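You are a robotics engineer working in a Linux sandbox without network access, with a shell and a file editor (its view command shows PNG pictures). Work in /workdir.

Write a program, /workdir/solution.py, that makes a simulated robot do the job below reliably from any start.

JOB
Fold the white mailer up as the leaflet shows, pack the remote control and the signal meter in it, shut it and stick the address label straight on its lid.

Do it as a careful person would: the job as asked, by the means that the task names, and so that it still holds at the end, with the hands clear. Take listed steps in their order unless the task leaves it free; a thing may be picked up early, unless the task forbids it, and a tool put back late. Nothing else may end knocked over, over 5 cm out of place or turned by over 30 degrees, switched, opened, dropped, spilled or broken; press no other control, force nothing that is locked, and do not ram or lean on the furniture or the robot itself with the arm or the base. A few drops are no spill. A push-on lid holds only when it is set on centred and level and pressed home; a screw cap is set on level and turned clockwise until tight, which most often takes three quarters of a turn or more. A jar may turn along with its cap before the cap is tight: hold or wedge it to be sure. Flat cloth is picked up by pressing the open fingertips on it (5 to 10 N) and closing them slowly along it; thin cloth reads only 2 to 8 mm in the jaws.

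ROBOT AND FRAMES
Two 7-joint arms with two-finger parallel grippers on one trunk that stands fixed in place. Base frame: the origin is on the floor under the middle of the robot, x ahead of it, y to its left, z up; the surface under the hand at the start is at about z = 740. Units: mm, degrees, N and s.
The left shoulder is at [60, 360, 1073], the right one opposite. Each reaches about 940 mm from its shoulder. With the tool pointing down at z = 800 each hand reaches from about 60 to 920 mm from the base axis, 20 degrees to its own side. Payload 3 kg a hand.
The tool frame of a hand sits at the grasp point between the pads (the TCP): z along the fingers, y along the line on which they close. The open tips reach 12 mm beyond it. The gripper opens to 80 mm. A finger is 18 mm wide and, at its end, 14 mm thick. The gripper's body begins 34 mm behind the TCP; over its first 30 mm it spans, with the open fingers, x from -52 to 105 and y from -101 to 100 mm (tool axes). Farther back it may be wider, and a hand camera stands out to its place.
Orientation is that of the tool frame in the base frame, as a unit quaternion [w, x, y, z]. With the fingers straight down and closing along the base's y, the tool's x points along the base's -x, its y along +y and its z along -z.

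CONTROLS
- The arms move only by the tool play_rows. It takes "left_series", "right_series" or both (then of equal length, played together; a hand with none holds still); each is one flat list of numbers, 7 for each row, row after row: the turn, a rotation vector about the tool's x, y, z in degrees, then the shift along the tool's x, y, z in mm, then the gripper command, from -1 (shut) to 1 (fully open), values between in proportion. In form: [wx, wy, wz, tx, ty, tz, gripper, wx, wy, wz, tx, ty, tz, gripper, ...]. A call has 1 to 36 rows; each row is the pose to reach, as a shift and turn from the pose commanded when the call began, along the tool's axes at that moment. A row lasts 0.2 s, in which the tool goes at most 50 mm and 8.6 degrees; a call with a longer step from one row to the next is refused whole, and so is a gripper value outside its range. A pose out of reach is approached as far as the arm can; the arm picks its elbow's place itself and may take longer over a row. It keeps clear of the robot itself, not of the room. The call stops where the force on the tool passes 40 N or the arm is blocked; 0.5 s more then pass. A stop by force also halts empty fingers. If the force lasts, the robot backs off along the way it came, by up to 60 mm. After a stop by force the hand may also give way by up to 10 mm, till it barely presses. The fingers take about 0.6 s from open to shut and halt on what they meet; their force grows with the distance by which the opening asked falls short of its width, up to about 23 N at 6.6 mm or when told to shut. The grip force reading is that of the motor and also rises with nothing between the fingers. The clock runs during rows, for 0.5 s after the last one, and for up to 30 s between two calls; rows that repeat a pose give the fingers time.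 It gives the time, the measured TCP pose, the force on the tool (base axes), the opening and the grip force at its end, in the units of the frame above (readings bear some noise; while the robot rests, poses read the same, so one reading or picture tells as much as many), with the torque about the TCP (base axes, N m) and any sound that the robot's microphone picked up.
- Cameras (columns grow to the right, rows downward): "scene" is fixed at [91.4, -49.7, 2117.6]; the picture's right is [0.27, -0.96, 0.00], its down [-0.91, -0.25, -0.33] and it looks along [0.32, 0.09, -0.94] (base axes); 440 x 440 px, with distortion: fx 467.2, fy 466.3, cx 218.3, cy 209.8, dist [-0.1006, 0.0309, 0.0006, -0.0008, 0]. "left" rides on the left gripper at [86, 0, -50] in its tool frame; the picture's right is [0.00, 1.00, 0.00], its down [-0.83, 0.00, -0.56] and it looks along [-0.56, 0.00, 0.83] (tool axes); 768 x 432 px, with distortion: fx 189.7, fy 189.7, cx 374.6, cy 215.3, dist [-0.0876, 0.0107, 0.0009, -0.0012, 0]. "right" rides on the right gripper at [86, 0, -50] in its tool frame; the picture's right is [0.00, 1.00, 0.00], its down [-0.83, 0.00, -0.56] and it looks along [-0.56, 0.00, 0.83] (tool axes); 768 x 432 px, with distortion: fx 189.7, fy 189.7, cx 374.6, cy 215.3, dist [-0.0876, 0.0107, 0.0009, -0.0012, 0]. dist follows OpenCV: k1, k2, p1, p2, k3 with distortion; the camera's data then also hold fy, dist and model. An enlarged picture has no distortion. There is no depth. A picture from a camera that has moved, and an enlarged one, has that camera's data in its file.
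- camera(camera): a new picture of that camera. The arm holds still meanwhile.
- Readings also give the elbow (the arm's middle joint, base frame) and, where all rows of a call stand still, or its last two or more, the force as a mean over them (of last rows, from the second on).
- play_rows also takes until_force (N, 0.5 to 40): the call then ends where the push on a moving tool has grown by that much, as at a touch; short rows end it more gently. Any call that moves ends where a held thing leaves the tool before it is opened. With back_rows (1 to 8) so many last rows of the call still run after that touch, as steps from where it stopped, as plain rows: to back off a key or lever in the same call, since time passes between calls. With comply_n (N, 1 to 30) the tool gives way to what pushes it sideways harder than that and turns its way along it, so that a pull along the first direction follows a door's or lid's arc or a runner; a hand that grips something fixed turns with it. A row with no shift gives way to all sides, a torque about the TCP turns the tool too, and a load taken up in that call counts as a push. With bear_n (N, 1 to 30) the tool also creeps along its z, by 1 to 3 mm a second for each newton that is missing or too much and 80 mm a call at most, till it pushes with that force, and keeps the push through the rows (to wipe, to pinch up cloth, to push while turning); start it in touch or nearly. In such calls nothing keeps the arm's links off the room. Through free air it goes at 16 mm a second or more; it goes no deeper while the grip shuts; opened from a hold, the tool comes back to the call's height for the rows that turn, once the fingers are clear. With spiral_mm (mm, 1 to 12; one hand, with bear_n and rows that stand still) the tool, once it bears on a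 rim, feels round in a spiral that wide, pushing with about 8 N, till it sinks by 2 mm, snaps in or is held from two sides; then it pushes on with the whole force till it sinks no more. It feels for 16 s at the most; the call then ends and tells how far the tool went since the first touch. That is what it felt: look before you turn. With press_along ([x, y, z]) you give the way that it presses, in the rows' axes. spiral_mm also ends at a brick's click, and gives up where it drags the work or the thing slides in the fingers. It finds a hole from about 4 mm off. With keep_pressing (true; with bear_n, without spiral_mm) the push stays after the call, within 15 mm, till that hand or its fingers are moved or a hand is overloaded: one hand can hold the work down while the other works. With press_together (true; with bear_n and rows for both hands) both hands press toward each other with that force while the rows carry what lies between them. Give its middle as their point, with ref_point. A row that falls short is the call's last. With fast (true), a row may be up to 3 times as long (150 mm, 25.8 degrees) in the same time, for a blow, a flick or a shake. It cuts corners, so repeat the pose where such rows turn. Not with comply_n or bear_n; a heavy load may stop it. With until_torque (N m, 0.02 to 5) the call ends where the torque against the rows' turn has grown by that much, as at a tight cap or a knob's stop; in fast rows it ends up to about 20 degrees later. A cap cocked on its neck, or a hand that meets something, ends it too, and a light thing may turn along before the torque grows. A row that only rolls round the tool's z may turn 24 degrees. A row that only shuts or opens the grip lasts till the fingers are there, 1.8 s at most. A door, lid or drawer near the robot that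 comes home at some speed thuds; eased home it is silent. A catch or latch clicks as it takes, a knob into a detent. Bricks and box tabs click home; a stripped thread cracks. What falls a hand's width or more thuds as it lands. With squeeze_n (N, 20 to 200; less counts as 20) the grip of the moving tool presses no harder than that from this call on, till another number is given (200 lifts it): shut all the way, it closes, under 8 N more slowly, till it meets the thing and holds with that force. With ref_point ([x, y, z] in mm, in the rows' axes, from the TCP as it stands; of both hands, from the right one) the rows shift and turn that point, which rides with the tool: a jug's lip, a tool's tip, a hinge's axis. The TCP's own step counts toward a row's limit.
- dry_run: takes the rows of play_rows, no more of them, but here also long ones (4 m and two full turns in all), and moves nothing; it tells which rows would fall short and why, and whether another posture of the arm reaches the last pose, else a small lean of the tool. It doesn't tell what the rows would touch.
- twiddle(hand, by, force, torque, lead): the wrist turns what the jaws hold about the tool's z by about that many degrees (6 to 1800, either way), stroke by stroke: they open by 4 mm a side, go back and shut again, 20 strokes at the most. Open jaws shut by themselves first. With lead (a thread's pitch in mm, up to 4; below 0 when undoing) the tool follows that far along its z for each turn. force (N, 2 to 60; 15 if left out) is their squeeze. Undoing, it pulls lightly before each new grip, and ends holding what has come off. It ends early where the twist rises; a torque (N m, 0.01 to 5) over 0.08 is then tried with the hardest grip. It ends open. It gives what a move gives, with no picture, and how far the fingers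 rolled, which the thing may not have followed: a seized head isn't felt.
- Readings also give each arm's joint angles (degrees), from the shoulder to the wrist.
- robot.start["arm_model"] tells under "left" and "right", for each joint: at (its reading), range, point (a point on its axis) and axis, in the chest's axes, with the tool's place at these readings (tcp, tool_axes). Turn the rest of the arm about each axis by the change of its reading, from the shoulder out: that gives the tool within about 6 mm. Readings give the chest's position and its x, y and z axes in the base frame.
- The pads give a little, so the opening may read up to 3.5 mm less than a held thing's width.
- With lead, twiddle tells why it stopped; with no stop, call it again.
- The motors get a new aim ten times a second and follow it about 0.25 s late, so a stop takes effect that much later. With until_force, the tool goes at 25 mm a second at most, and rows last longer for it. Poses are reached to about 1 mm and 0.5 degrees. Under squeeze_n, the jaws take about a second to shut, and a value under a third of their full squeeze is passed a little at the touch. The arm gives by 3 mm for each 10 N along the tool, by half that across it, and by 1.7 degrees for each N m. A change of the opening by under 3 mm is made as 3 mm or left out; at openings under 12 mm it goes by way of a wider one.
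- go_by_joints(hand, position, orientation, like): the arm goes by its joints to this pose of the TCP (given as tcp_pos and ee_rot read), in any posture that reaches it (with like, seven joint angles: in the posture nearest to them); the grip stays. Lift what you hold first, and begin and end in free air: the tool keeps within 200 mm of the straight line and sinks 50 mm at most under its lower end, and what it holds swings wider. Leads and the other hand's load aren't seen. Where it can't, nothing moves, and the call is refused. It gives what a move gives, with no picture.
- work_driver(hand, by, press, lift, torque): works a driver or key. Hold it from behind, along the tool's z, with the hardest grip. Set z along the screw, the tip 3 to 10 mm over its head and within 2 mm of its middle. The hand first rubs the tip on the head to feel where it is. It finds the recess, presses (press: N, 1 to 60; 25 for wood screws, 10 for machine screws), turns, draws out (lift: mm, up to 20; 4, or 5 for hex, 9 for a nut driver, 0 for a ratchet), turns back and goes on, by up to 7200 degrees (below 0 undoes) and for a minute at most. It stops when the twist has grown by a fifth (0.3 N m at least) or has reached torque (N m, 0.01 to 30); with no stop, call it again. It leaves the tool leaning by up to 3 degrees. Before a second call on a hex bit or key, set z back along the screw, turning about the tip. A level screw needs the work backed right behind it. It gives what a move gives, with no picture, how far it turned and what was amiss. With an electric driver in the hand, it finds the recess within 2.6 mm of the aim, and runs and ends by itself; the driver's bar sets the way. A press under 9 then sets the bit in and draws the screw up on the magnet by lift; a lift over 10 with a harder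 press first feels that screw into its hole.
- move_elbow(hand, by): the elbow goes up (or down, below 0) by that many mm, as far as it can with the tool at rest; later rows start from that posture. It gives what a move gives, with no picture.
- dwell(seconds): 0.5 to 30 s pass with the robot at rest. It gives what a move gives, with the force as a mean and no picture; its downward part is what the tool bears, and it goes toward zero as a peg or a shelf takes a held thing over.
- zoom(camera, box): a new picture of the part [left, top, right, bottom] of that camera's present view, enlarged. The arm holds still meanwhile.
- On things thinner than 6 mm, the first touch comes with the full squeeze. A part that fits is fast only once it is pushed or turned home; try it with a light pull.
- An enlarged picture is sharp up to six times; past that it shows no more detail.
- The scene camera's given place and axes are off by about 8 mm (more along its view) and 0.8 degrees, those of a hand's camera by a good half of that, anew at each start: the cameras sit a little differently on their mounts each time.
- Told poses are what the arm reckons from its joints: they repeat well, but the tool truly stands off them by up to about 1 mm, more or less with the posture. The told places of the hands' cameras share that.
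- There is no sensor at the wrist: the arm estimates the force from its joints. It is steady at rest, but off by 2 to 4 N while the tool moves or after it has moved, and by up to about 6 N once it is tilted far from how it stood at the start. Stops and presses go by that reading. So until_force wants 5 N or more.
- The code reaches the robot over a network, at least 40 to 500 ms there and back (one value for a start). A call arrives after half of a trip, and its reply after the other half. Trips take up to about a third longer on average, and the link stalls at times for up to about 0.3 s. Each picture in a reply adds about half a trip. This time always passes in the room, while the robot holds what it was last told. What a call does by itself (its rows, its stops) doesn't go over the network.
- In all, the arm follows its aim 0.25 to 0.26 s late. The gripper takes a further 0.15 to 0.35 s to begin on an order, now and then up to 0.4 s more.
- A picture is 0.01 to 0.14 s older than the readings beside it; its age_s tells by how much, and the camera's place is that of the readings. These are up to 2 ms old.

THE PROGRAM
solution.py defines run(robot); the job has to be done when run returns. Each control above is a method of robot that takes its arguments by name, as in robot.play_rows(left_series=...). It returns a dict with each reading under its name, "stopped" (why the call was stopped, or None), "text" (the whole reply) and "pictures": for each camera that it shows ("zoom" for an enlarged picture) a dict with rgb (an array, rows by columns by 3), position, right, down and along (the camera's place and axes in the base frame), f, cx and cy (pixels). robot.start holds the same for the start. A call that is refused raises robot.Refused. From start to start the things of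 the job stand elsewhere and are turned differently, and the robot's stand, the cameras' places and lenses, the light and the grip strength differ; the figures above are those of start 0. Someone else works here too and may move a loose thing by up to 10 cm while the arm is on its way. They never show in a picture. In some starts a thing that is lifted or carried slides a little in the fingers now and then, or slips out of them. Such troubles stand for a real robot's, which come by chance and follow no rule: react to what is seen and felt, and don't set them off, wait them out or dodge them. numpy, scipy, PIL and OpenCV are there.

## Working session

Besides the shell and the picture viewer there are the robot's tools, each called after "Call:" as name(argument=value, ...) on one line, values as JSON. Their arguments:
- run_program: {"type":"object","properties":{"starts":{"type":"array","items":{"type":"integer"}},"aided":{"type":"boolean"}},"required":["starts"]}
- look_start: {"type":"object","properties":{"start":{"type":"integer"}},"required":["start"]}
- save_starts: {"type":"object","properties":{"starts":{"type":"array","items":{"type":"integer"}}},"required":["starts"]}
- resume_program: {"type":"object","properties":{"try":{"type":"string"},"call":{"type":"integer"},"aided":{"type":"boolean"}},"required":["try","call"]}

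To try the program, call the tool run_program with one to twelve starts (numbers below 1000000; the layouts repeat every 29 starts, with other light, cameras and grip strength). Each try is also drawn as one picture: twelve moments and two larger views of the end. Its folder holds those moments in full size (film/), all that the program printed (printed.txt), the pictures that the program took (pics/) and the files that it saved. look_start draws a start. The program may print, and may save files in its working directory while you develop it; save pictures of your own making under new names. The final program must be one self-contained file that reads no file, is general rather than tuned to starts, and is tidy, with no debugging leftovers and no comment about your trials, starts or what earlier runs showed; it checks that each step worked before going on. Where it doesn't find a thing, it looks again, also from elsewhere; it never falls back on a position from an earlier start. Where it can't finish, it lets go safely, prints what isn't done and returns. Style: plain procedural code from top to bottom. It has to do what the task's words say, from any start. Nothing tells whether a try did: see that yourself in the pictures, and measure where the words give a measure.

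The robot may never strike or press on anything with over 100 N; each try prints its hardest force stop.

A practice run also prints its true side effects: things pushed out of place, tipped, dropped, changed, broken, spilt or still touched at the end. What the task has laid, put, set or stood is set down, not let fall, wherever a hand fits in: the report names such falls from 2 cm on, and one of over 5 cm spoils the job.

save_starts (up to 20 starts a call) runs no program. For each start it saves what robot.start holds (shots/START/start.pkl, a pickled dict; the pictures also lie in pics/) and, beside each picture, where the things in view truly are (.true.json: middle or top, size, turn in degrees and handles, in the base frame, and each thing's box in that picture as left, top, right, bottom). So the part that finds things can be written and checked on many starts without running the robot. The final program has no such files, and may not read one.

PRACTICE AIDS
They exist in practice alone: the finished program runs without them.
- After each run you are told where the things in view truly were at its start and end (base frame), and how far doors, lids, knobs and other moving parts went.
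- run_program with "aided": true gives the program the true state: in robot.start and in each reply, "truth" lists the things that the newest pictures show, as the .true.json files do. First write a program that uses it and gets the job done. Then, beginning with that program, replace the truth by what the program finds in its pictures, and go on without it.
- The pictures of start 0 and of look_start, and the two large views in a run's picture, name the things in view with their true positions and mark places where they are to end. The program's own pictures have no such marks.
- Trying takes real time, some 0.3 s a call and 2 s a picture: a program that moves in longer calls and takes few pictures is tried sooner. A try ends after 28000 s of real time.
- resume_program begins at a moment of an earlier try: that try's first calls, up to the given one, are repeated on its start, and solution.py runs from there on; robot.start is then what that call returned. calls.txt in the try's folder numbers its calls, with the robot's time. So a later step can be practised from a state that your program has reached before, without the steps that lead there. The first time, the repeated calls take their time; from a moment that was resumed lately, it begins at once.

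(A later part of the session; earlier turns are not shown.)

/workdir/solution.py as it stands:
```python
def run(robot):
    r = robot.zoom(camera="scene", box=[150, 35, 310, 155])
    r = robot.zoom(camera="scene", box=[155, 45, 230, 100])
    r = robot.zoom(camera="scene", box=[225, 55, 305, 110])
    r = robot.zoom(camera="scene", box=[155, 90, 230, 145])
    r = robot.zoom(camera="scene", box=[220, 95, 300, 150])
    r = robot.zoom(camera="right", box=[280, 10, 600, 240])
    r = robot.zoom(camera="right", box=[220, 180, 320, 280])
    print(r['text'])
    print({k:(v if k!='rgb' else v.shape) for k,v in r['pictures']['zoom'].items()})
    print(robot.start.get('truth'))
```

View /workdir/runs/003_start0/pics/001_zoom.png

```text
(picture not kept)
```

View /workdir/runs/003_start0/pics/006_zoom.png

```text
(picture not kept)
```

View /workdir/runs/003_start0/pics/007_zoom.png

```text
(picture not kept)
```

View /workdir/runs/003_start0/film.png

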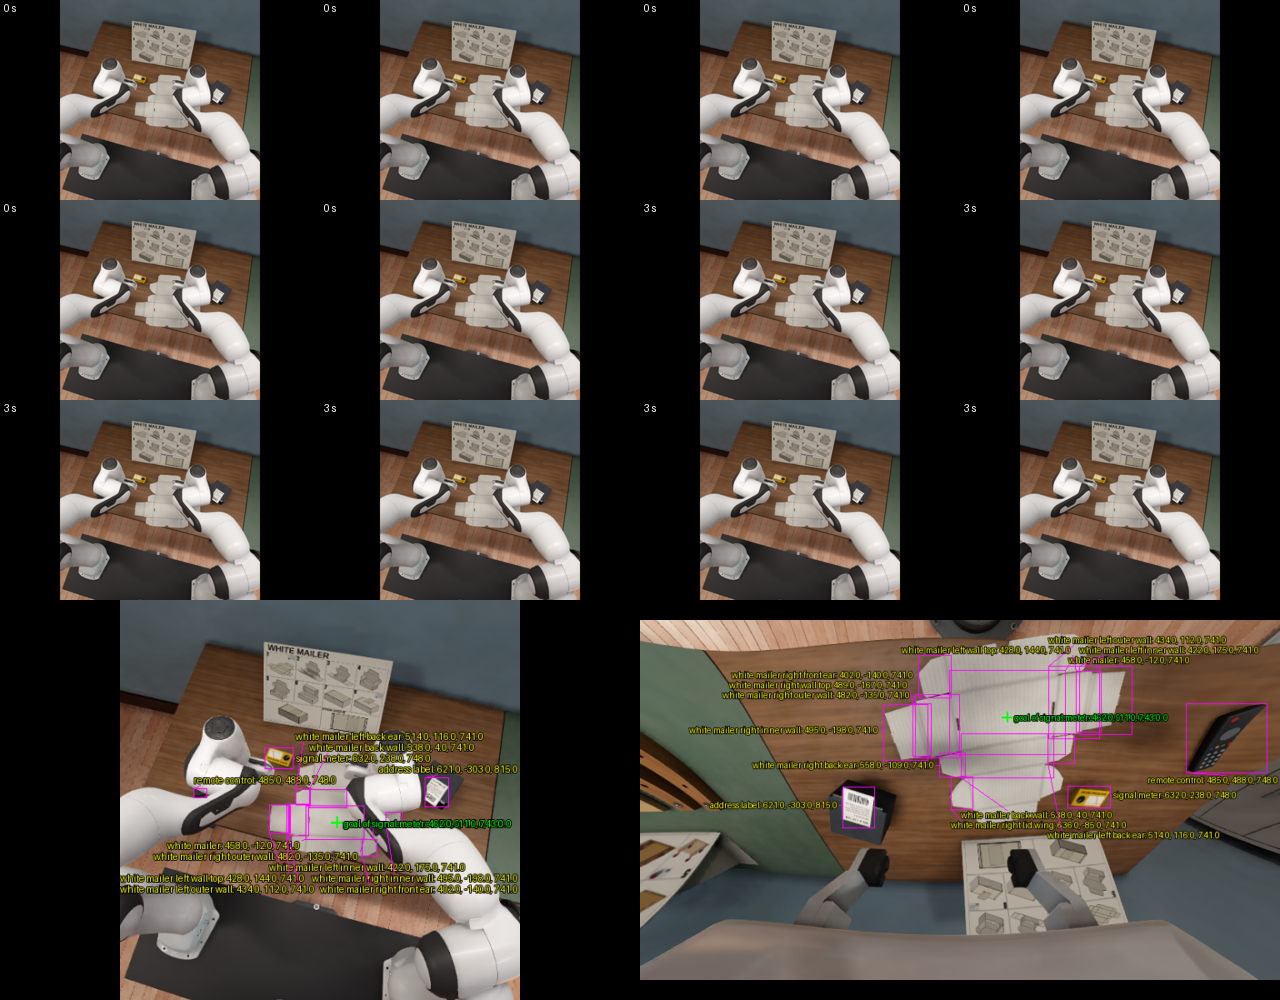

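```bash
cd /workdir; python3 -c "
from PIL import Image
ims=[Image.open(f'runs/003_start0/pics/00{i}_zoom.png') for i in (2,3,4,5)]
print([i.size for i in ims])
W=Image.new('RGB',(1760,1760))
for k,i in enumerate(ims): W.paste(i.resize((880,880),Image.LANCZOS),((k%2)*880,(k//2)*880))
W.save('pics/leaf.png')"
```

```text
[(440, 440), (440, 440), (440, 440), (440, 440)]
```

View /workdir/pics/leaf.png

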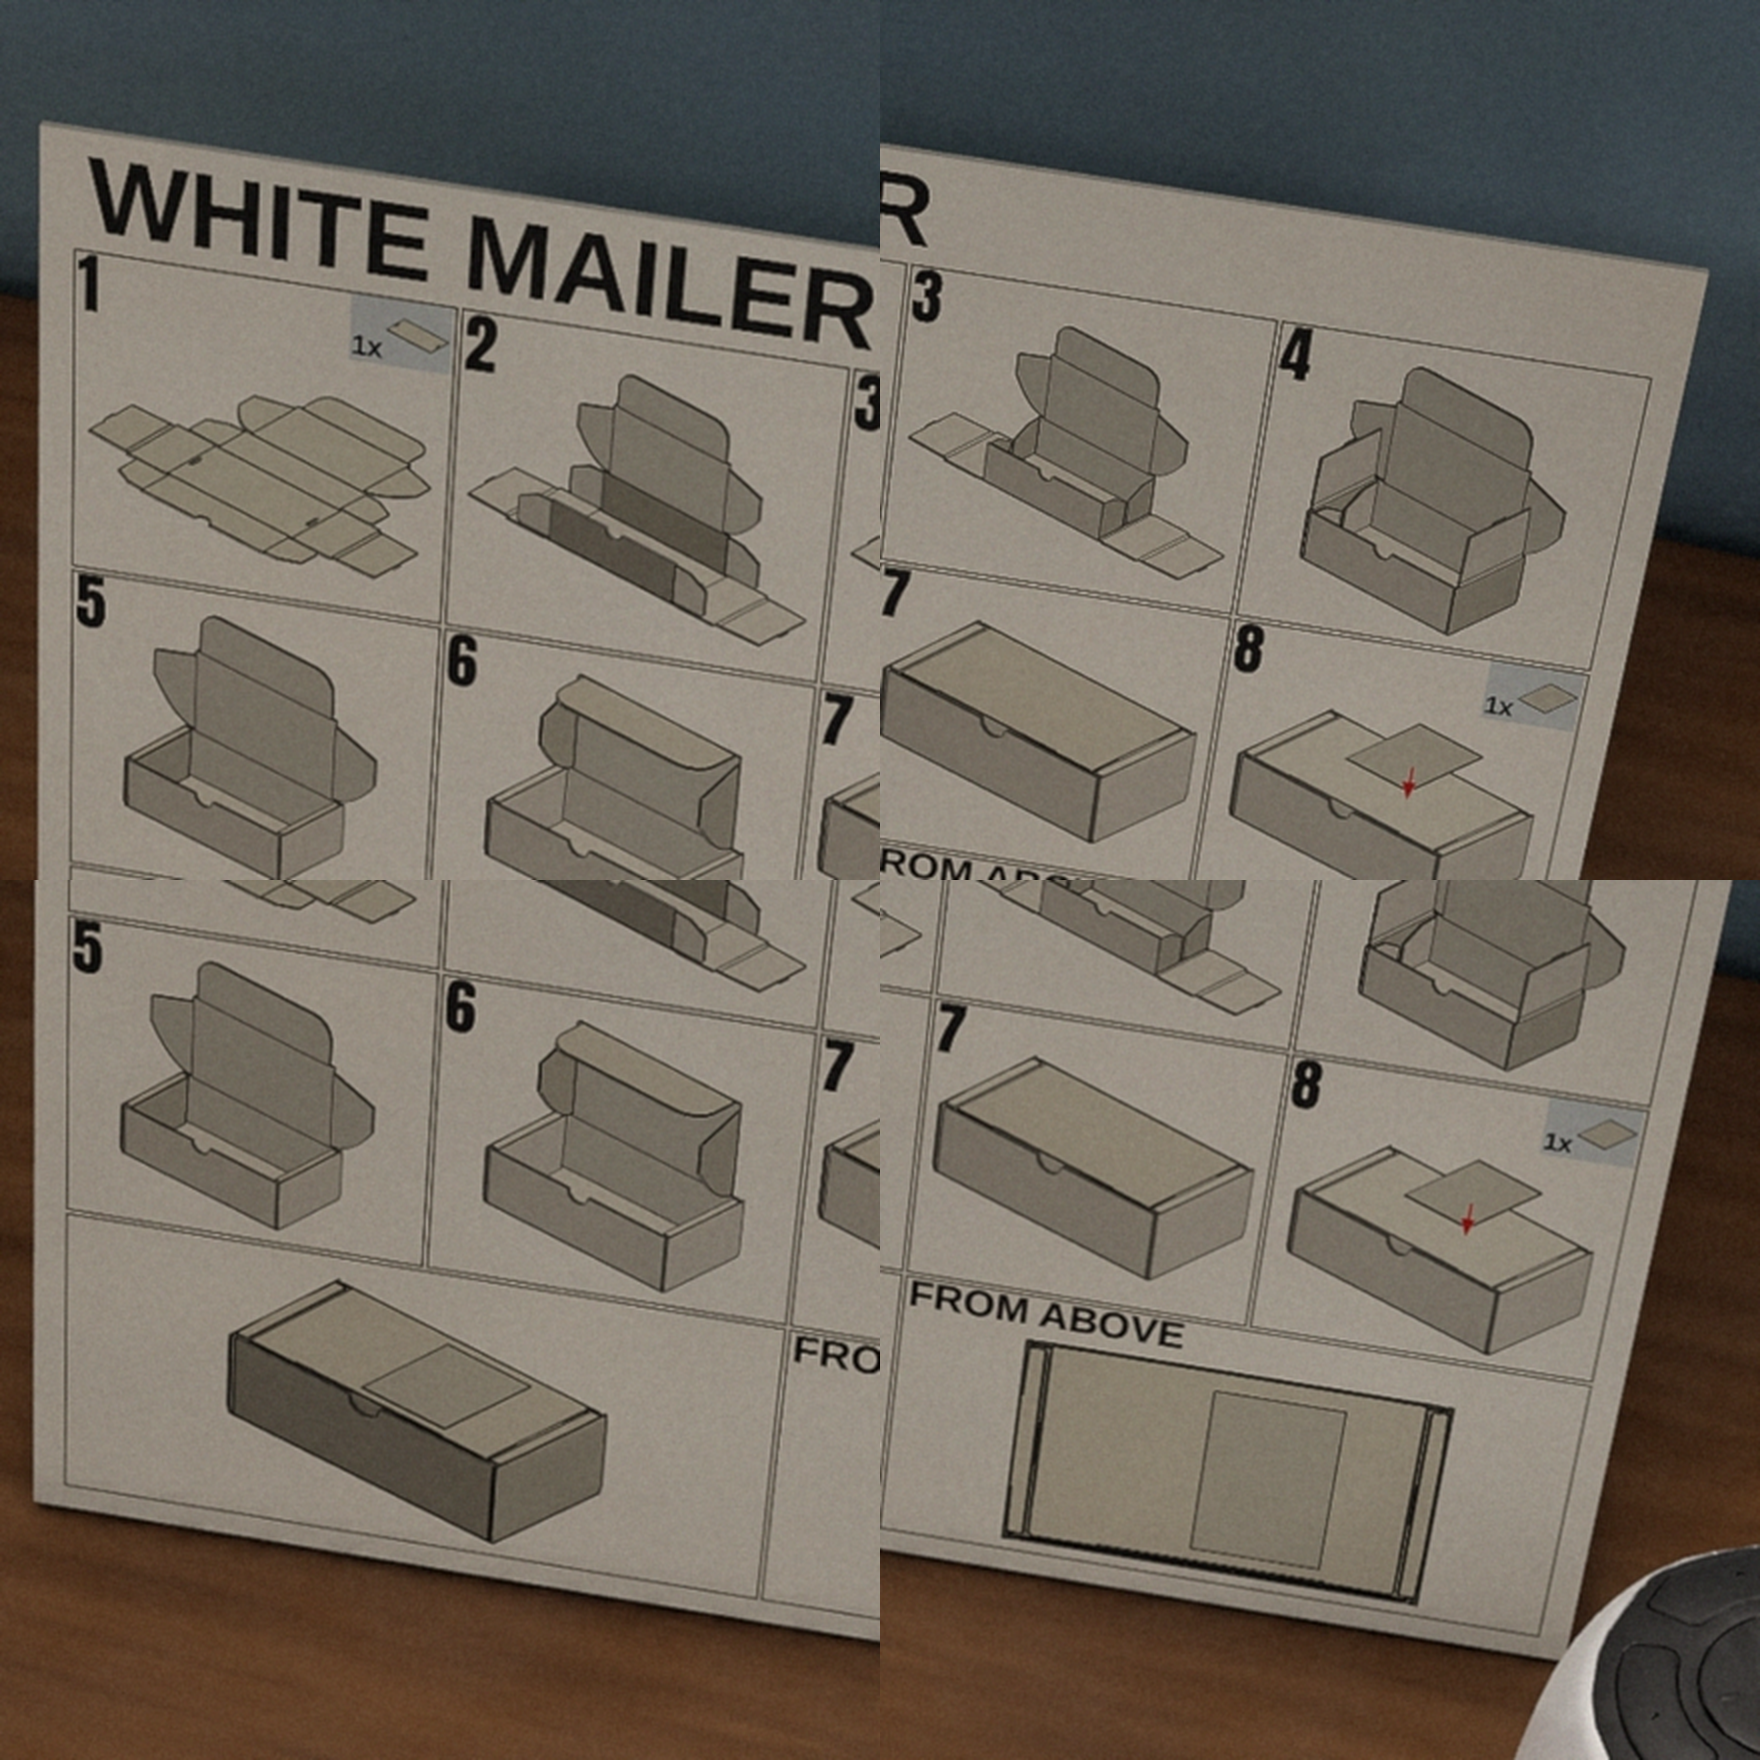

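```bash
cd /workdir; cat > geo.py <<'EOF'
import json,glob,numpy as np,collections
acc=collections.defaultdict(lambda: collections.defaultdict(list))
for s in range(29):
    T={}
    for f in glob.glob(f'shots/{s}/pics/*.true.json'):
        for t in json.load(open(f))['things']: T[t['name']]=t
    m=T['white mailer']; a=np.radians(m['yaw']); c=np.array(m['centre'])
    R=np.array([[np.cos(a),-np.sin(a),0],[np.sin(a),np.cos(a),0],[0,0,1]])
    for n,t in T.items():
        if 'moves' in t:
            for k in ('centre','pivot'): acc[n][k].append(R.T@(np.array(t[k])-c))
            if 'handles' in t: acc[n]['handle'].append(R.T@(np.array(t['handles'][0])-c))
            acc[n]['axis'].append(R.T@np.array(t['axis']))
            acc[n]['now'].append([t['now']]); acc[n]['so'].append(t['shut_open'])
        if n=='white mailer inside': acc[n]['top'].append(R.T@(np.array(t['top'])-c))
    if 'label feeder' in T:
        f=T['label feeder']; a=np.radians(f['yaw']); R=np.array([[np.cos(a),-np.sin(a),0],[np.sin(a),np.cos(a),0],[0,0,1]])
        acc['label']['rel'].append(R.T@(np.array(T['address label']['centre'])-np.array(f['centre'])))
for n in sorted(acc):
    print(n,{k:(np.round(np.mean(v,0),1).tolist()) for k,v in acc[n].items()}, len(list(acc[n].values())[0]), np.round(np.std(list(acc[n].values())[0],0),1))
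EOF
python3 geo.py
python3 -c "
from PIL import Image
W=Image.new('RGB',(440*4,440*4))
for s in range(16): W.paste(Image.open(f'/workdir/shots/{s}/pics/000_scene.png'),((s%4)*440,(s//4)*440))
W.save('/workdir/pics/sc0.png')
W=Image.new('RGB',(440*4,440*4))
for s in range(16,29): W.paste(Image.open(f'/workdir/shots/{s}/pics/000_scene.png'),((s%4)*440,(s//4-4)*440))
W.save('/workdir/pics/sc1.png')
"
```

```text
label {'rel': [0.0, -41.0, 38.0]} 18 [0.3 0.4 0. ]
white mailer back wall {'centre': [-0.1, 81.3, 0.0], 'pivot': [0.1, 51.6, 0.0], 'axis': [1.0, 0.0, 0.0], 'now': [0.0], 'so': [90.0, 0.0]} 20 [0.6 0.3 0. ]
white mailer front wall {'centre': [0.2, -80.7, 0.0], 'pivot': [0.2, -51.5, 0.0], 'axis': [-1.0, -0.0, 0.0], 'now': [0.0], 'so': [90.0, 0.0]} 13 [0.5 0.4 0. ]
white mailer inside {'top': [0.0, 3.9, 2.0]} 29 [0.4 0.4 0. ]
white mailer left back ear {'centre': [-114.9, 79.6, 0.0], 'pivot': [-92.3, 81.8, 0.0], 'handle': [-131.8, 75.8, 0.0], 'axis': [-0.0, 1.0, 0.0], 'now': [0.0], 'so': [90.0, 0.0]} 19 [0.6 0.9 0. ]
white mailer left front ear {'centre': [-114.6, -79.7, 0.0], 'pivot': [-92.2, -82.0, 0.0], 'handle': [-131.8, -76.1, 0.0], 'axis': [-0.0, 1.0, 0.0], 'now': [0.0], 'so': [90.0, 0.0]} 13 [0.5 0.7 0. ]
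white mailer left inner wall {'centre': [-190.3, -0.4, 0.0], 'pivot': [-161.8, -0.2, 0.0], 'handle': [-211.8, -0.2, 0.0], 'axis': [-0.0, 1.0, 0.0], 'now': [0.0], 'so': [90.0, 0.0]} 18 [0.5 1.1 0. ]
white mailer left lid wing {'centre': [-106.0, 160.5, 0.0], 'pivot': [-84.5, 158.8, 0.0], 'handle': [-126.4, 170.9, 0.0], 'axis': [-0.0, 1.0, 0.0], 'now': [0.0], 'so': [90.0, 0.0]} 18 [0.8 0.8 0. ]
white mailer left outer wall {'centre': [-125.5, -0.4, 0.0], 'pivot': [-95.9, -0.2, 0.0], 'axis': [-0.0, 1.0, 0.0], 'now': [0.0], 'so': [90.0, 0.0]} 16 [0.5 0.8 0. ]
white mailer left wall top {'centre': [-158.5, -0.2, 0.0], 'pivot': [-154.8, -0.2, 0.0], 'axis': [-0.0, 1.0, 0.0], 'now': [0.0], 'so': [90.0, 0.0]} 17 [0.4 1.  0. ]
white mailer lid {'centre': [-0.0, 160.6, 0.0], 'pivot': [0.1, 110.5, 0.0], 'axis': [1.0, 0.0, 0.0], 'now': [0.0], 'so': [90.0, 0.0]} 20 [0.8 0.4 0. ]
white mailer right back ear {'centre': [115.0, 79.6, 0.0], 'pivot': [92.4, 81.8, 0.0], 'handle': [132.0, 75.8, 0.0], 'axis': [-0.0, -1.0, 0.0], 'now': [0.0], 'so': [90.0, 0.0]} 21 [0.6 0.7 0. ]
white mailer right front ear {'centre': [115.0, -79.3, 0.0], 'pivot': [92.4, -81.5, 0.0], 'handle': [131.8, -75.6, 0.0], 'axis': [-0.0, -1.0, 0.0], 'now': [0.0], 'so': [90.0, 0.0]} 16 [0.5 0.5 0. ]
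white mailer right inner wall {'centre': [190.2, -0.0, 0.0], 'pivot': [161.7, 0.1, 0.0], 'handle': [211.7, 0.2, 0.0], 'axis': [-0.0, -1.0, 0.0], 'now': [0.0], 'so': [90.0, 0.0]} 23 [0.3 0.9 0. ]
white mailer right lid wing {'centre': [105.8, 160.7, 0.0], 'pivot': [84.5, 158.9, 0.0], 'handle': [126.4, 170.9, 0.0], 'axis': [0.0, -1.0, 0.0], 'now': [0.0], 'so': [90.0, 0.0]} 19 [1.  0.6 0. ]
white mailer right outer wall {'centre': [125.4, 0.1, 0.0], 'pivot': [95.8, -0.1, 0.0], 'axis': [-0.0, -1.0, 0.0], 'now': [0.0], 'so': [90.0, 0.0]} 19 [0.4 0.7 0. ]
white mailer right wall top {'centre': [158.3, 0.1, 0.0], 'pivot': [154.8, 0.1, 0.0], 'axis': [-0.0, -1.0, 0.0], 'now': [0.0], 'so': [90.0, 0.0]} 21 [0.4 0.9 0. ]
white mailer tuck flap {'centre': [-0.2, 236.1, 0.0], 'pivot': [-0.1, 210.1, 0.0], 'handle': [-0.1, 254.1, 0.0], 'axis': [1.0, 0.0, 0.0], 'now': [0.0], 'so': [90.0, 0.0]} 18 [1.3 0.4 0. ]
```

View /workdir/pics/sc0.png

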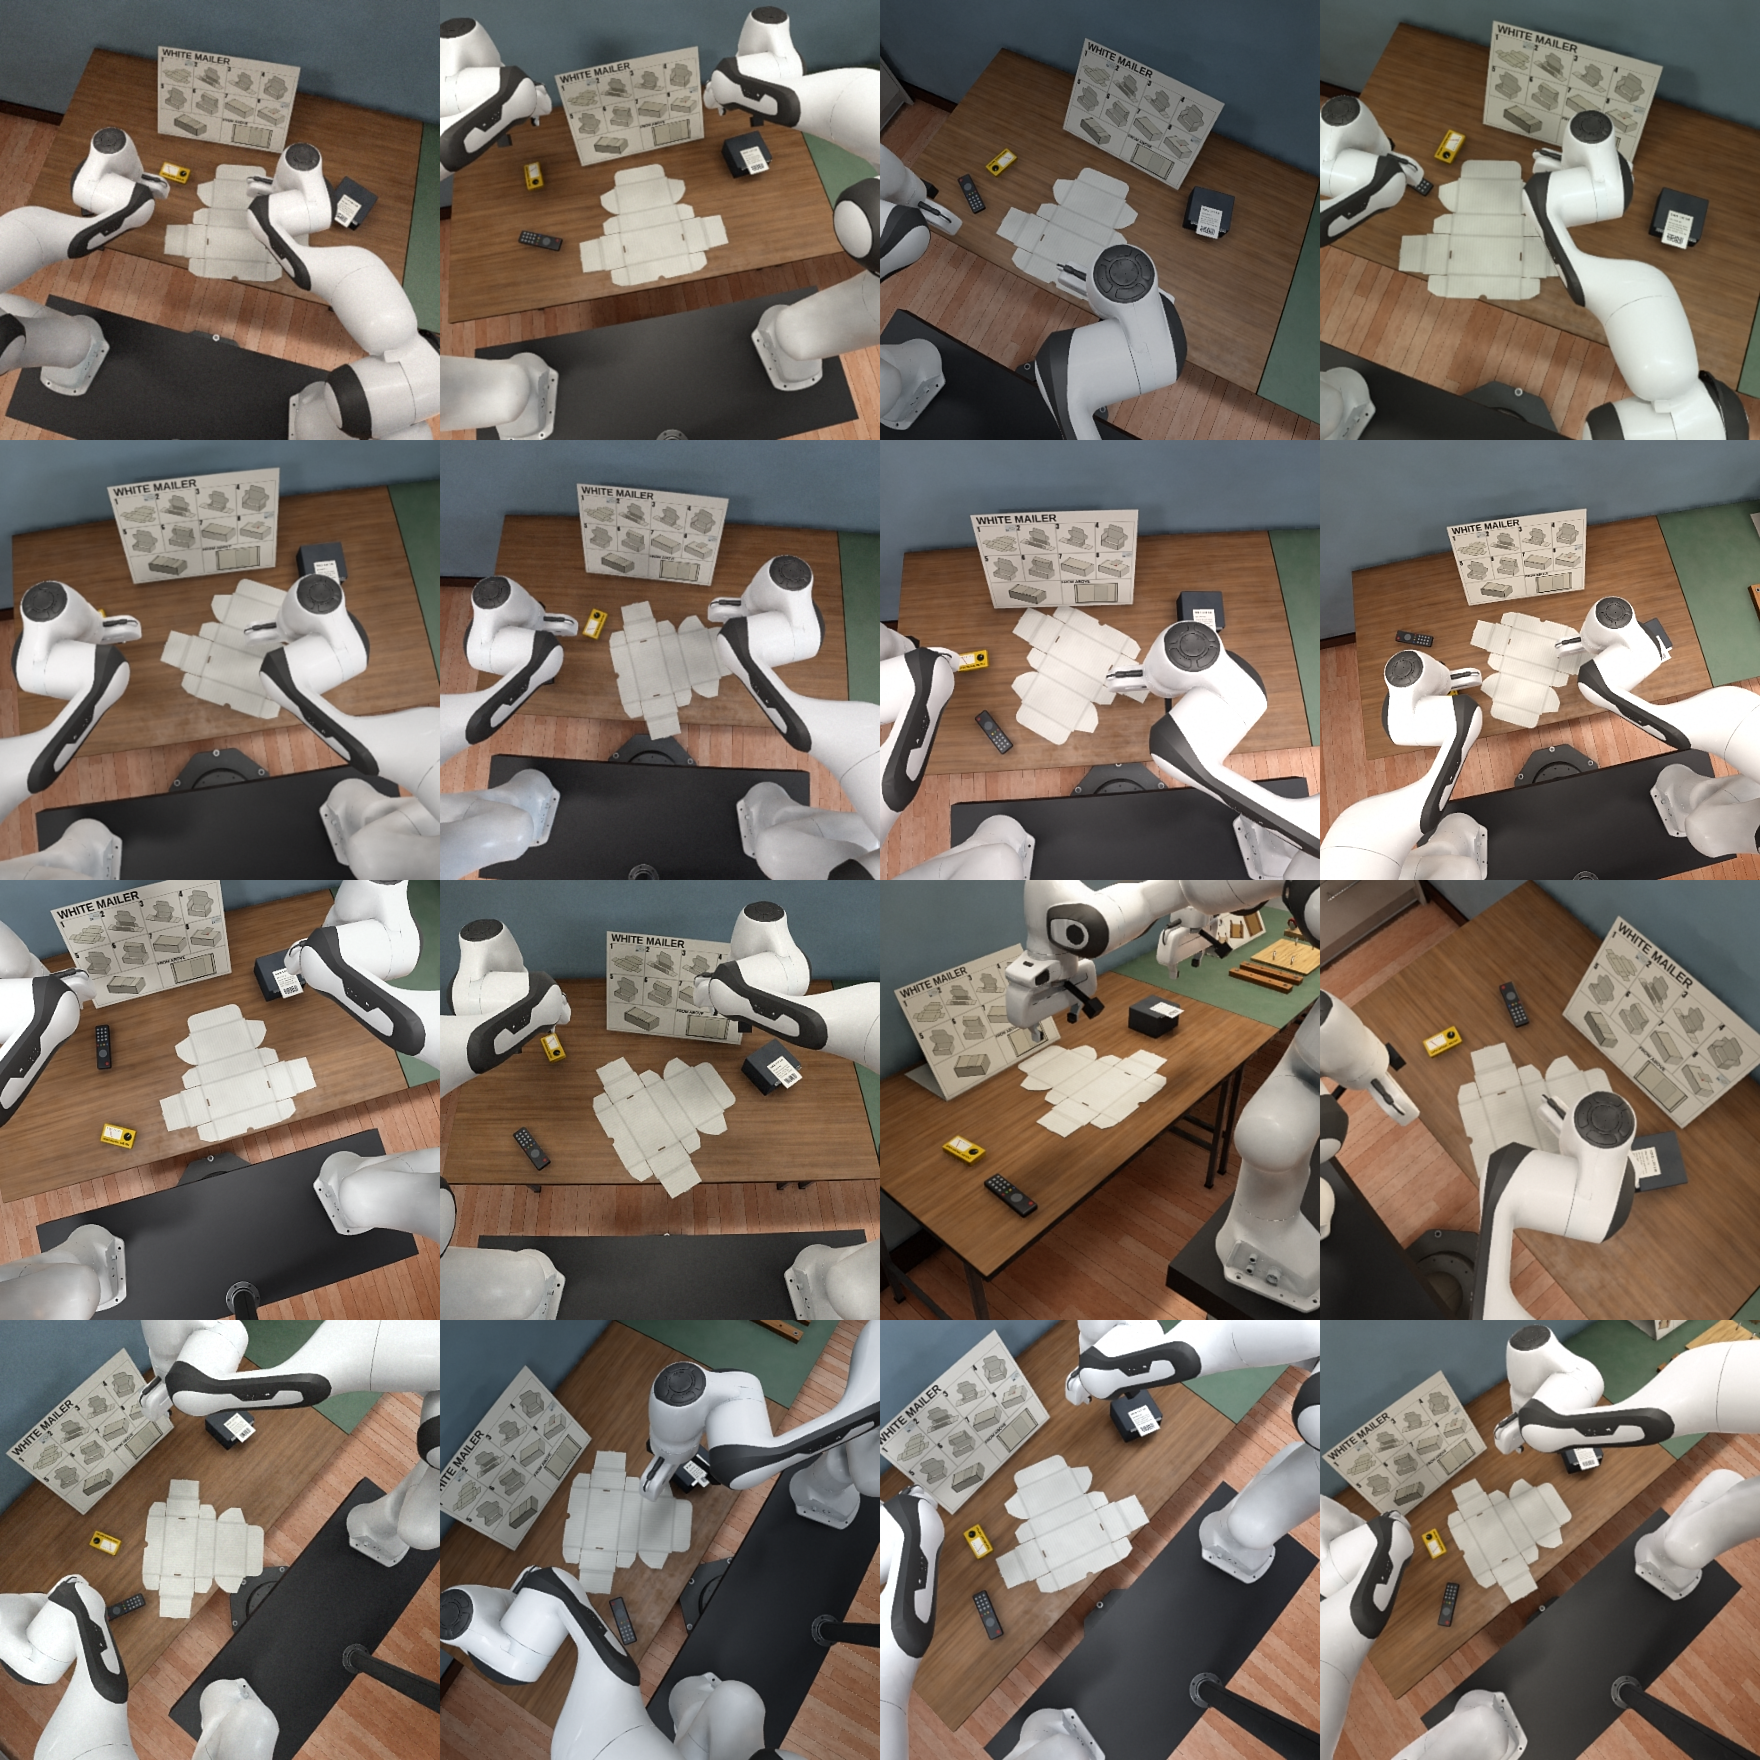

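View /workdir/pics/sc1.png

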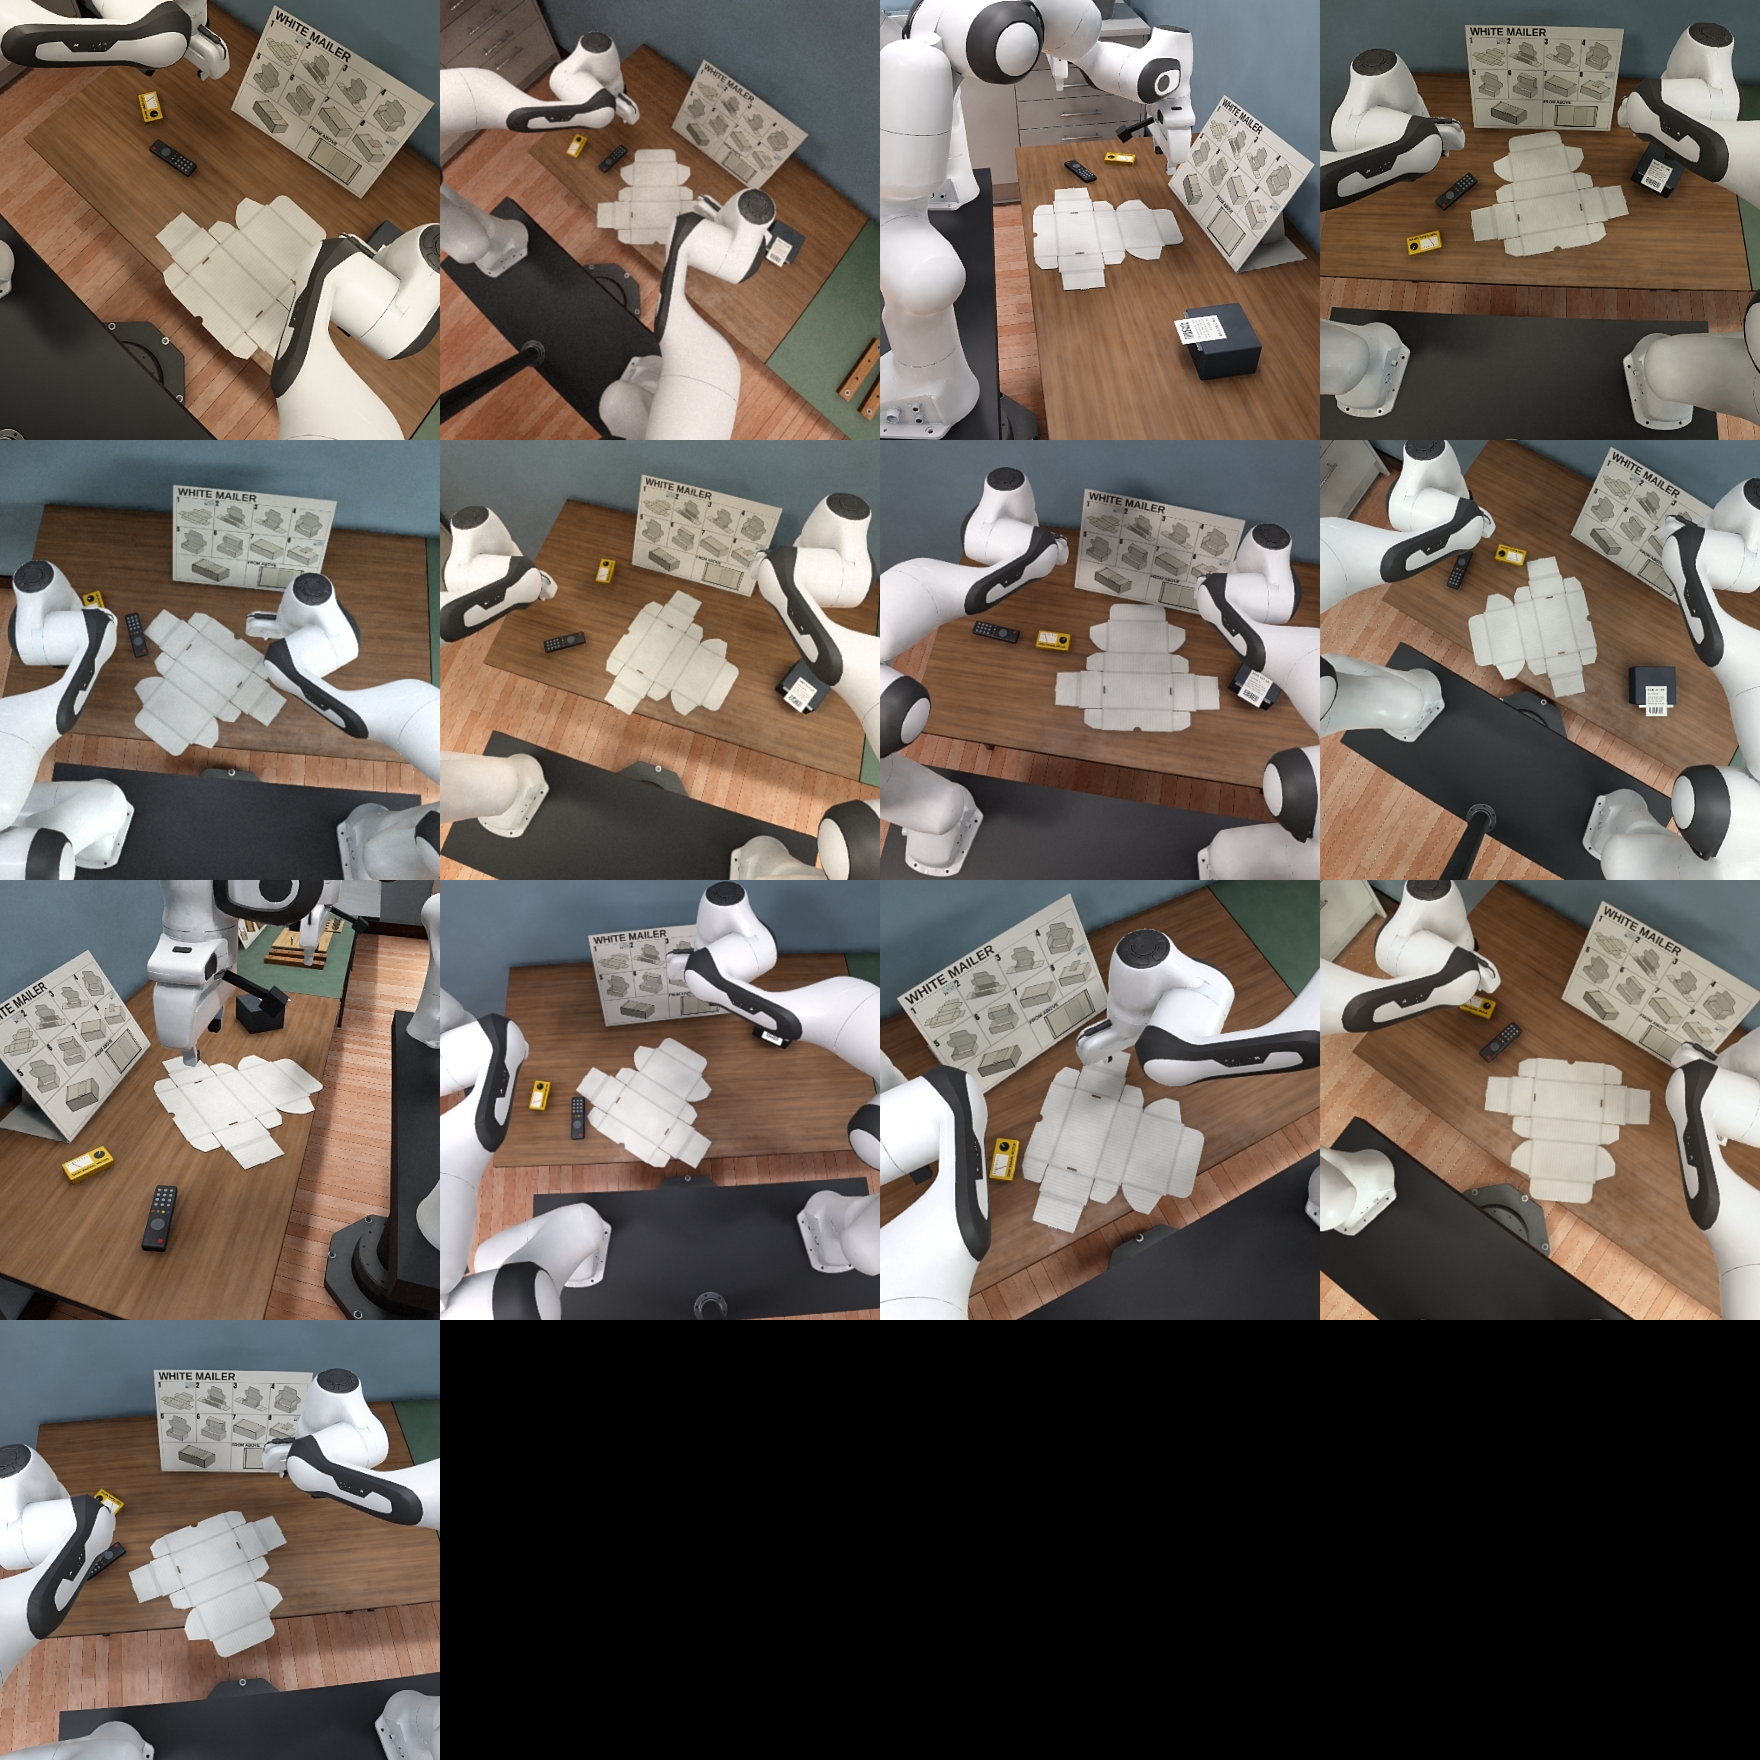

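```bash
mkdir -p /workdir/dev && cd /workdir/dev && cat > lib0.py <<'EOF'
import numpy as np, cv2, time, pickle
from scipy.spatial.transform import Rotation as Rot
np.set_printoptions(precision=1, suppress=True, linewidth=200)
S = {}
HANDS = ("left", "right")
DOWN = np.array([[-1., 0, 0], [0, 1, 0], [0, 0, -1]])

def rot(axis, deg):
    a = np.array({"x": [1, 0, 0], "y": [0, 1, 0], "z": [0, 0, 1]}[axis] if isinstance(axis, str) else axis, float)
    return Rot.from_rotvec(a / np.linalg.norm(a) * np.radians(deg)).as_matrix()

def measured(h, r=None):
    r = r or S["last"]
    q = r[h + "_ee_rot"]
    return np.array(r[h + "_tcp_pos"], float), Rot.from_quat([q[1], q[2], q[3], q[0]]).as_matrix()

def begin(robot):
    S["robot"] = robot
    S["last"] = robot.start
    S["cmd"] = {h: measured(h) for h in HANDS}
    S["grip"] = {h: robot.start[h + "_width"] for h in HANDS}

def steps(h, way, mm, deg):
    p, R = S["cmd"][h]; g = S["grip"][h]
    out = []
    for w in way:
        p1, R1 = np.array(w[0], float), w[1]
        g1 = w[2] if len(w) > 2 else g
        rv = Rot.from_matrix(R.T @ R1).as_rotvec()
        n = max(1, int(np.ceil(max(np.linalg.norm(p1 - p) / mm, np.degrees(np.linalg.norm(rv)) / deg))))
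        for k in range(1, n + 1):
            out.append((p + (p1 - p) * k / n, R @ Rot.from_rotvec(rv * k / n).as_matrix(), g1))
        p, R, g = p1, R1, g1
    return out

def move(left=None, right=None, mm=40, deg=8, **kw):
    rows = {h: steps(h, w, mm, deg) for h, w in (("left", left), ("right", right)) if w is not None}
    n = max(len(v) for v in rows.values())
    for v in rows.values():
        v += [v[-1]] * (n - len(v))
    for i in range(0, n, 36):
        args = {}
        for h, v in rows.items():
            p0, R0 = S["cmd"][h]
            args[h + "_series"] = [float(x) for p, R, g in v[i:i + 36] for x in
                                   (*Rot.from_matrix(R0.T @ R).as_rotvec(degrees=True), *(R0.T @ (p - p0)), np.clip(g / 40 - 1, -1, 1))]
        r = S["last"] = S["robot"].play_rows(**args, **kw)
        for h, v in rows.items():
            p, R, g = v[i:i + 36][-1]
            S["cmd"][h] = measured(h) if r["stopped"] or "bear_n" in kw else (p, R)
            S["grip"][h] = g
        if r["stopped"]:
            print("STOPPED:", r["stopped"])
            break
    return r

def go(h, *way, **kw):
    return move(**{h: way}, **kw)

def show(tag=""):
    r = S["last"]
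    for h in HANDS:
        p, R = measured(h)
        print(tag, h, "t=%.1f" % r["clock"], p, "err", p - S["cmd"][h][0], "rerr %.1f" % np.degrees(Rot.from_matrix(R.T @ S["cmd"][h][1]).magnitude()), "F", r[h + "_wrist_force"], "w", r[h + "_width"], "q", r[h + "_joint angles"])

def truth(r=None):
    return {t["name"].replace("white mailer ", ""): t for t in (r or S["last"]).get("truth", [])}

def angles(r=None):
    return {n: t["now"] for n, t in truth(r).items() if "now" in t}
EOF
cat > e1.py <<'EOF'
def run(robot):
    begin(robot)
    # left hand level, pointing to -y, looking at the right hand
    RL = rot("x", -55) @ rot("z", -90) @ DOWN
    r = move(left=[([450, 200, 1000], RL)], right=[([450, -100, 950], DOWN, 80)])
    print(r["text"]); print(r.keys(), list(r["pictures"].keys())); print(list(truth().keys())); show()
    robot.camera(camera="left")
    robot.zoom(camera="left", box=[280, 100, 480, 300])
    r = move(right=[([450, -100, 950], rot("z", 90) @ DOWN, 80)]); show()
    robot.zoom(camera="left", box=[280, 100, 480, 300])
    r = move(right=[([450, -100, 950], rot("z", 90) @ DOWN, 0)] * 3); show()
    print(r["text"])
    robot.zoom(camera="left", box=[280, 100, 480, 300])
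    r = robot.camera(camera="right"); print(r.keys(), r["text"])
    r = robot.camera(camera="scene"); print(list(truth(r).keys()))
EOF
cat lib0.py e1.py > ../solution.py
```

```text
(no output)
```

Call:
run_program(starts=[0], aided=true)

```text
start 0: the program ran to its end; ended at 11 s after 9 calls; force stops 0; side effects: none; picture: runs/004_start0/film.png
truly, at the start (base frame, mm): white mailer middle [458.0, -12.0, 741.0], turned -79.0 degrees; remote control middle [485.0, 488.0, 748.0], turned -155.0 degrees; white mailer inside top [462.0, -11.0, 743.0], turned -79.0 degrees; signal meter middle [632.0, 238.0, 748.0], turned -94.0 degrees; address label middle [621.0, -303.0, 815.0], turned -112.0 degrees; white mailer right outer wall middle [482.0, -135.0, 741.0], turned to -0.0 degrees (shut 90.0, open 0.0); white mailer right back ear middle [558.0, -109.0, 741.0], turned to 0.0 degrees (shut 90.0, open 0.0); white mailer left inner wall middle [422.0, 175.0, 741.0], turned to -0.0 degrees (shut 90.0, open 0.0); white mailer right wall top middle [489.0, -167.0, 741.0], turned to -0.0 degrees (shut 90.0, open 0.0); white mailer right inner wall middle [495.0, -198.0, 741.0], turned to -0.0 degrees (shut 90.0, open 0.0); white mailer left wall top middle [428.0, 144.0, 741.0], turned to -0.0 degrees (shut 90.0, open 0.0); white mailer right front ear middle [402.0, -140.0, 741.0], turned to -0.0 degrees (shut 90.0, open 0.0); white mailer back wall middle [538.0, 4.0, 741.0], turned to -0.0 degrees (shut 90.0, open 0.0); white mailer right lid wing middle [636.0, -85.0, 741.0], turned to 0.0 degrees (shut 90.0, open 0.0); white mailer left outer wall middle [434.0, 112.0, 741.0], turned to -0.0 degrees (shut 90.0, open 0.0);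 white mailer left back ear middle [514.0, 116.0, 741.0], turned to 0.0 degrees (shut 90.0, open 0.0)
truly, at the end (base frame, mm): white mailer middle [458.0, -12.0, 741.0], turned -79.0 degrees; remote control middle [485.0, 488.0, 748.0], turned -155.0 degrees; white mailer inside top [462.0, -11.0, 743.0], turned -79.0 degrees; signal meter middle [632.0, 238.0, 748.0], turned -94.0 degrees; address label middle [621.0, -303.0, 815.0], turned -112.0 degrees; white mailer right outer wall middle [482.0, -135.0, 741.0], turned to -0.0 degrees (shut 90.0, open 0.0); white mailer right front ear middle [402.0, -140.0, 741.0], turned to -0.0 degrees (shut 90.0, open 0.0); white mailer right wall top middle [489.0, -167.0, 741.0], turned to -0.0 degrees (shut 90.0, open 0.0); white mailer front wall middle [379.0, -27.0, 741.0], turned to 0.0 degrees (shut 90.0, open 0.0); white mailer right inner wall middle [495.0, -198.0, 741.0], turned to -0.0 degrees (shut 90.0, open 0.0); white mailer right back ear middle [558.0, -109.0, 741.0], turned to 0.0 degrees (shut 90.0, open 0.0); white mailer back wall middle [538.0, 4.0, 741.0], turned to -0.0 degrees (shut 90.0, open 0.0); white mailer left inner wall middle [422.0, 175.0, 741.0], turned to -0.0 degrees (shut 90.0, open 0.0); white mailer left wall top middle [428.0, 144.0, 741.0], turned to -0.0 degrees (shut 90.0, open 0.0); white mailer left outer wall middle [434.0, 112.0, 741.0], turned to -0.0 degrees (shut 90.0, open 0.0); white mailer left back ear middle [514.0, 116.0, 741.0], turned to 0.0 degrees (shut 90.0, open 0.0)
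truly, parts that move: white mailer right outer wall turns from 90 (shut) to 0 (open) degrees: -0 at the start, -0 to -0 on the way, -0 at the end; white mailer right back ear turns from 90 (shut) to 0 (open) degrees: 0 at the start, 0 to 0 on the way, 0 at the end; white mailer left inner wall turns from 90 (shut) to 0 (open) degrees: -0 at the start, -0 to -0 on the way, -0 at the end; white mailer right wall top turns from 90 (shut) to 0 (open) degrees: -0 at the start, -0 to -0 on the way, -0 at the end; white mailer right inner wall turns from 90 (shut) to 0 (open) degrees: -0 at the start, -0 to -0 on the way, -0 at the end; white mailer left wall top turns from 90 (shut) to 0 (open) degrees: -0 at the start, -0 to -0 on the way, -0 at the end; white mailer right front ear turns from 90 (shut) to 0 (open) degrees: -0 at the start, -0 to -0 on the way, -0 at the end; white mailer back wall turns from 90 (shut) to 0 (open) degrees: -0 at the start, -0 to -0 on the way, -0 at the end
t_width', 'right_finger_force', 'right_joint angles', 'right_elbow', "left joints allow a turn about the tool's z of", "right joints allow a turn about the tool's z of", 'chest position', 'chest axes', 'truth', 'pictures']) []
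['white mailer', 'remote control', 'inside', 'signal meter', 'address label', 'right outer wall', 'right front ear', 'right wall top', 'front wall', 'right inner wall', 'right back ear', 'back wall', 'left inner wall', 'left wall top', 'left outer wall', 'left back ear']
 left t=3.4 [ 450.   199.9 1000.3] err [ 0.  -0.1  0.3] rerr 0.2 F [0.0, 3.7, 1.7] w 79.9 q [54.8, -20.9, -48.9, 153.2, 56.3, 49.0, -124.9]
 right t=3.4 [ 450.3 -100.9  950.1] err [ 0.3 -0.9  0.1] rerr 0.0 F [0.4, 0.8, 2.0] w 79.9 q [25.9, -3.0, 7.8, 141.9, 0.6, 41.0, 33.1]
 left t=7.3 [ 450.   200.2 1000.2] err [0.  0.2 0.2] rerr 0.2 F [0.2, 3.6, 1.8] w 79.9 q [54.8, -20.9, -48.9, 153.2, 56.3, 48.9, -124.9]
 right t=7.3 [ 450.1 -100.4  950.2] err [ 0.1 -0.4  0.2] rerr 0.3 F [0.6, 0.8, 0.2] w 79.9 q [27.8, -2.9, 5.9, 141.7, 0.5, 41.3, -56.8]
 left t=9.9 [ 450.   200.2 1000.2] err [0.  0.2 0.2] rerr 0.2 F [0.3, 3.5, 1.8] w 79.9 q [54.8, -20.9, -48.9, 153.2, 56.3, 48.9, -124.9]
 right t=9.9 [ 450.  -100.4  950.2] err [ 0.  -0.4  0.2] rerr 0.3 F [0.6, 0.8, 0.3] w 0.0 q [27.8, -2.9, 5.9, 141.8, 0.5, 41.3, -56.6]
clock: 9.9
left_tcp_pos: [450.0, 200.2, 1000.2]
left_ee_rot: [0.328, 0.627, 0.627, -0.325]
left_wrist_force: [0.3, 3.5, 1.8]
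left_mean force: [0.25, 3.53, 1.81]
left_wrist_torque: [0.35, 0.06, 0.03]
left_width: 79.9
left_finger_force: 0.0
left_joint angles: [54.8, -20.9, -48.9, 153.2, 56.3, 48.9, -124.9]
left_elbow: [74.8, 445.9, 1388.0]
right_tcp_pos: [450.0, -100.4, 950.2]
right_ee_rot: [-0.002, -0.706, 0.708, 0.001]
right_wrist_force: [0.6, 0.8, 0.3]
right_mean force: [0.63, 0.8, 0.28]
right_wrist_torque: [-0.22, 0.01, -0.04]
right_width: 0.0
right_finger_force: 18.3
right_joint angles: [27.8, -2.9, 5.9, 141.8, 0.5, 41.3, -56.6]
right_elbow: [115.1, -321.9, 1393.1]
right joints allow a turn about the tool's z of: [170.0, -150.0]
chest position: [-0.1, 0.1, 1073.1]
chest axes: [[1.0, 0.0, 0.0], [0.0, 1.0, 0.0], [0.0, 0.0, 1.0]]
dict_keys(['stopped', 'text', 'taken', 'truth', 'pictures']) taken
['white mailer', 'remote control', 'inside', 'signal meter', 'address label', 'right outer wall', 'right front ear', 'right wall top', 'front wall', 'right inner wall', 'right back ear', 'back wall', 'left inner wall', 'left wall top', 'left outer wall', 'left back ear']
```

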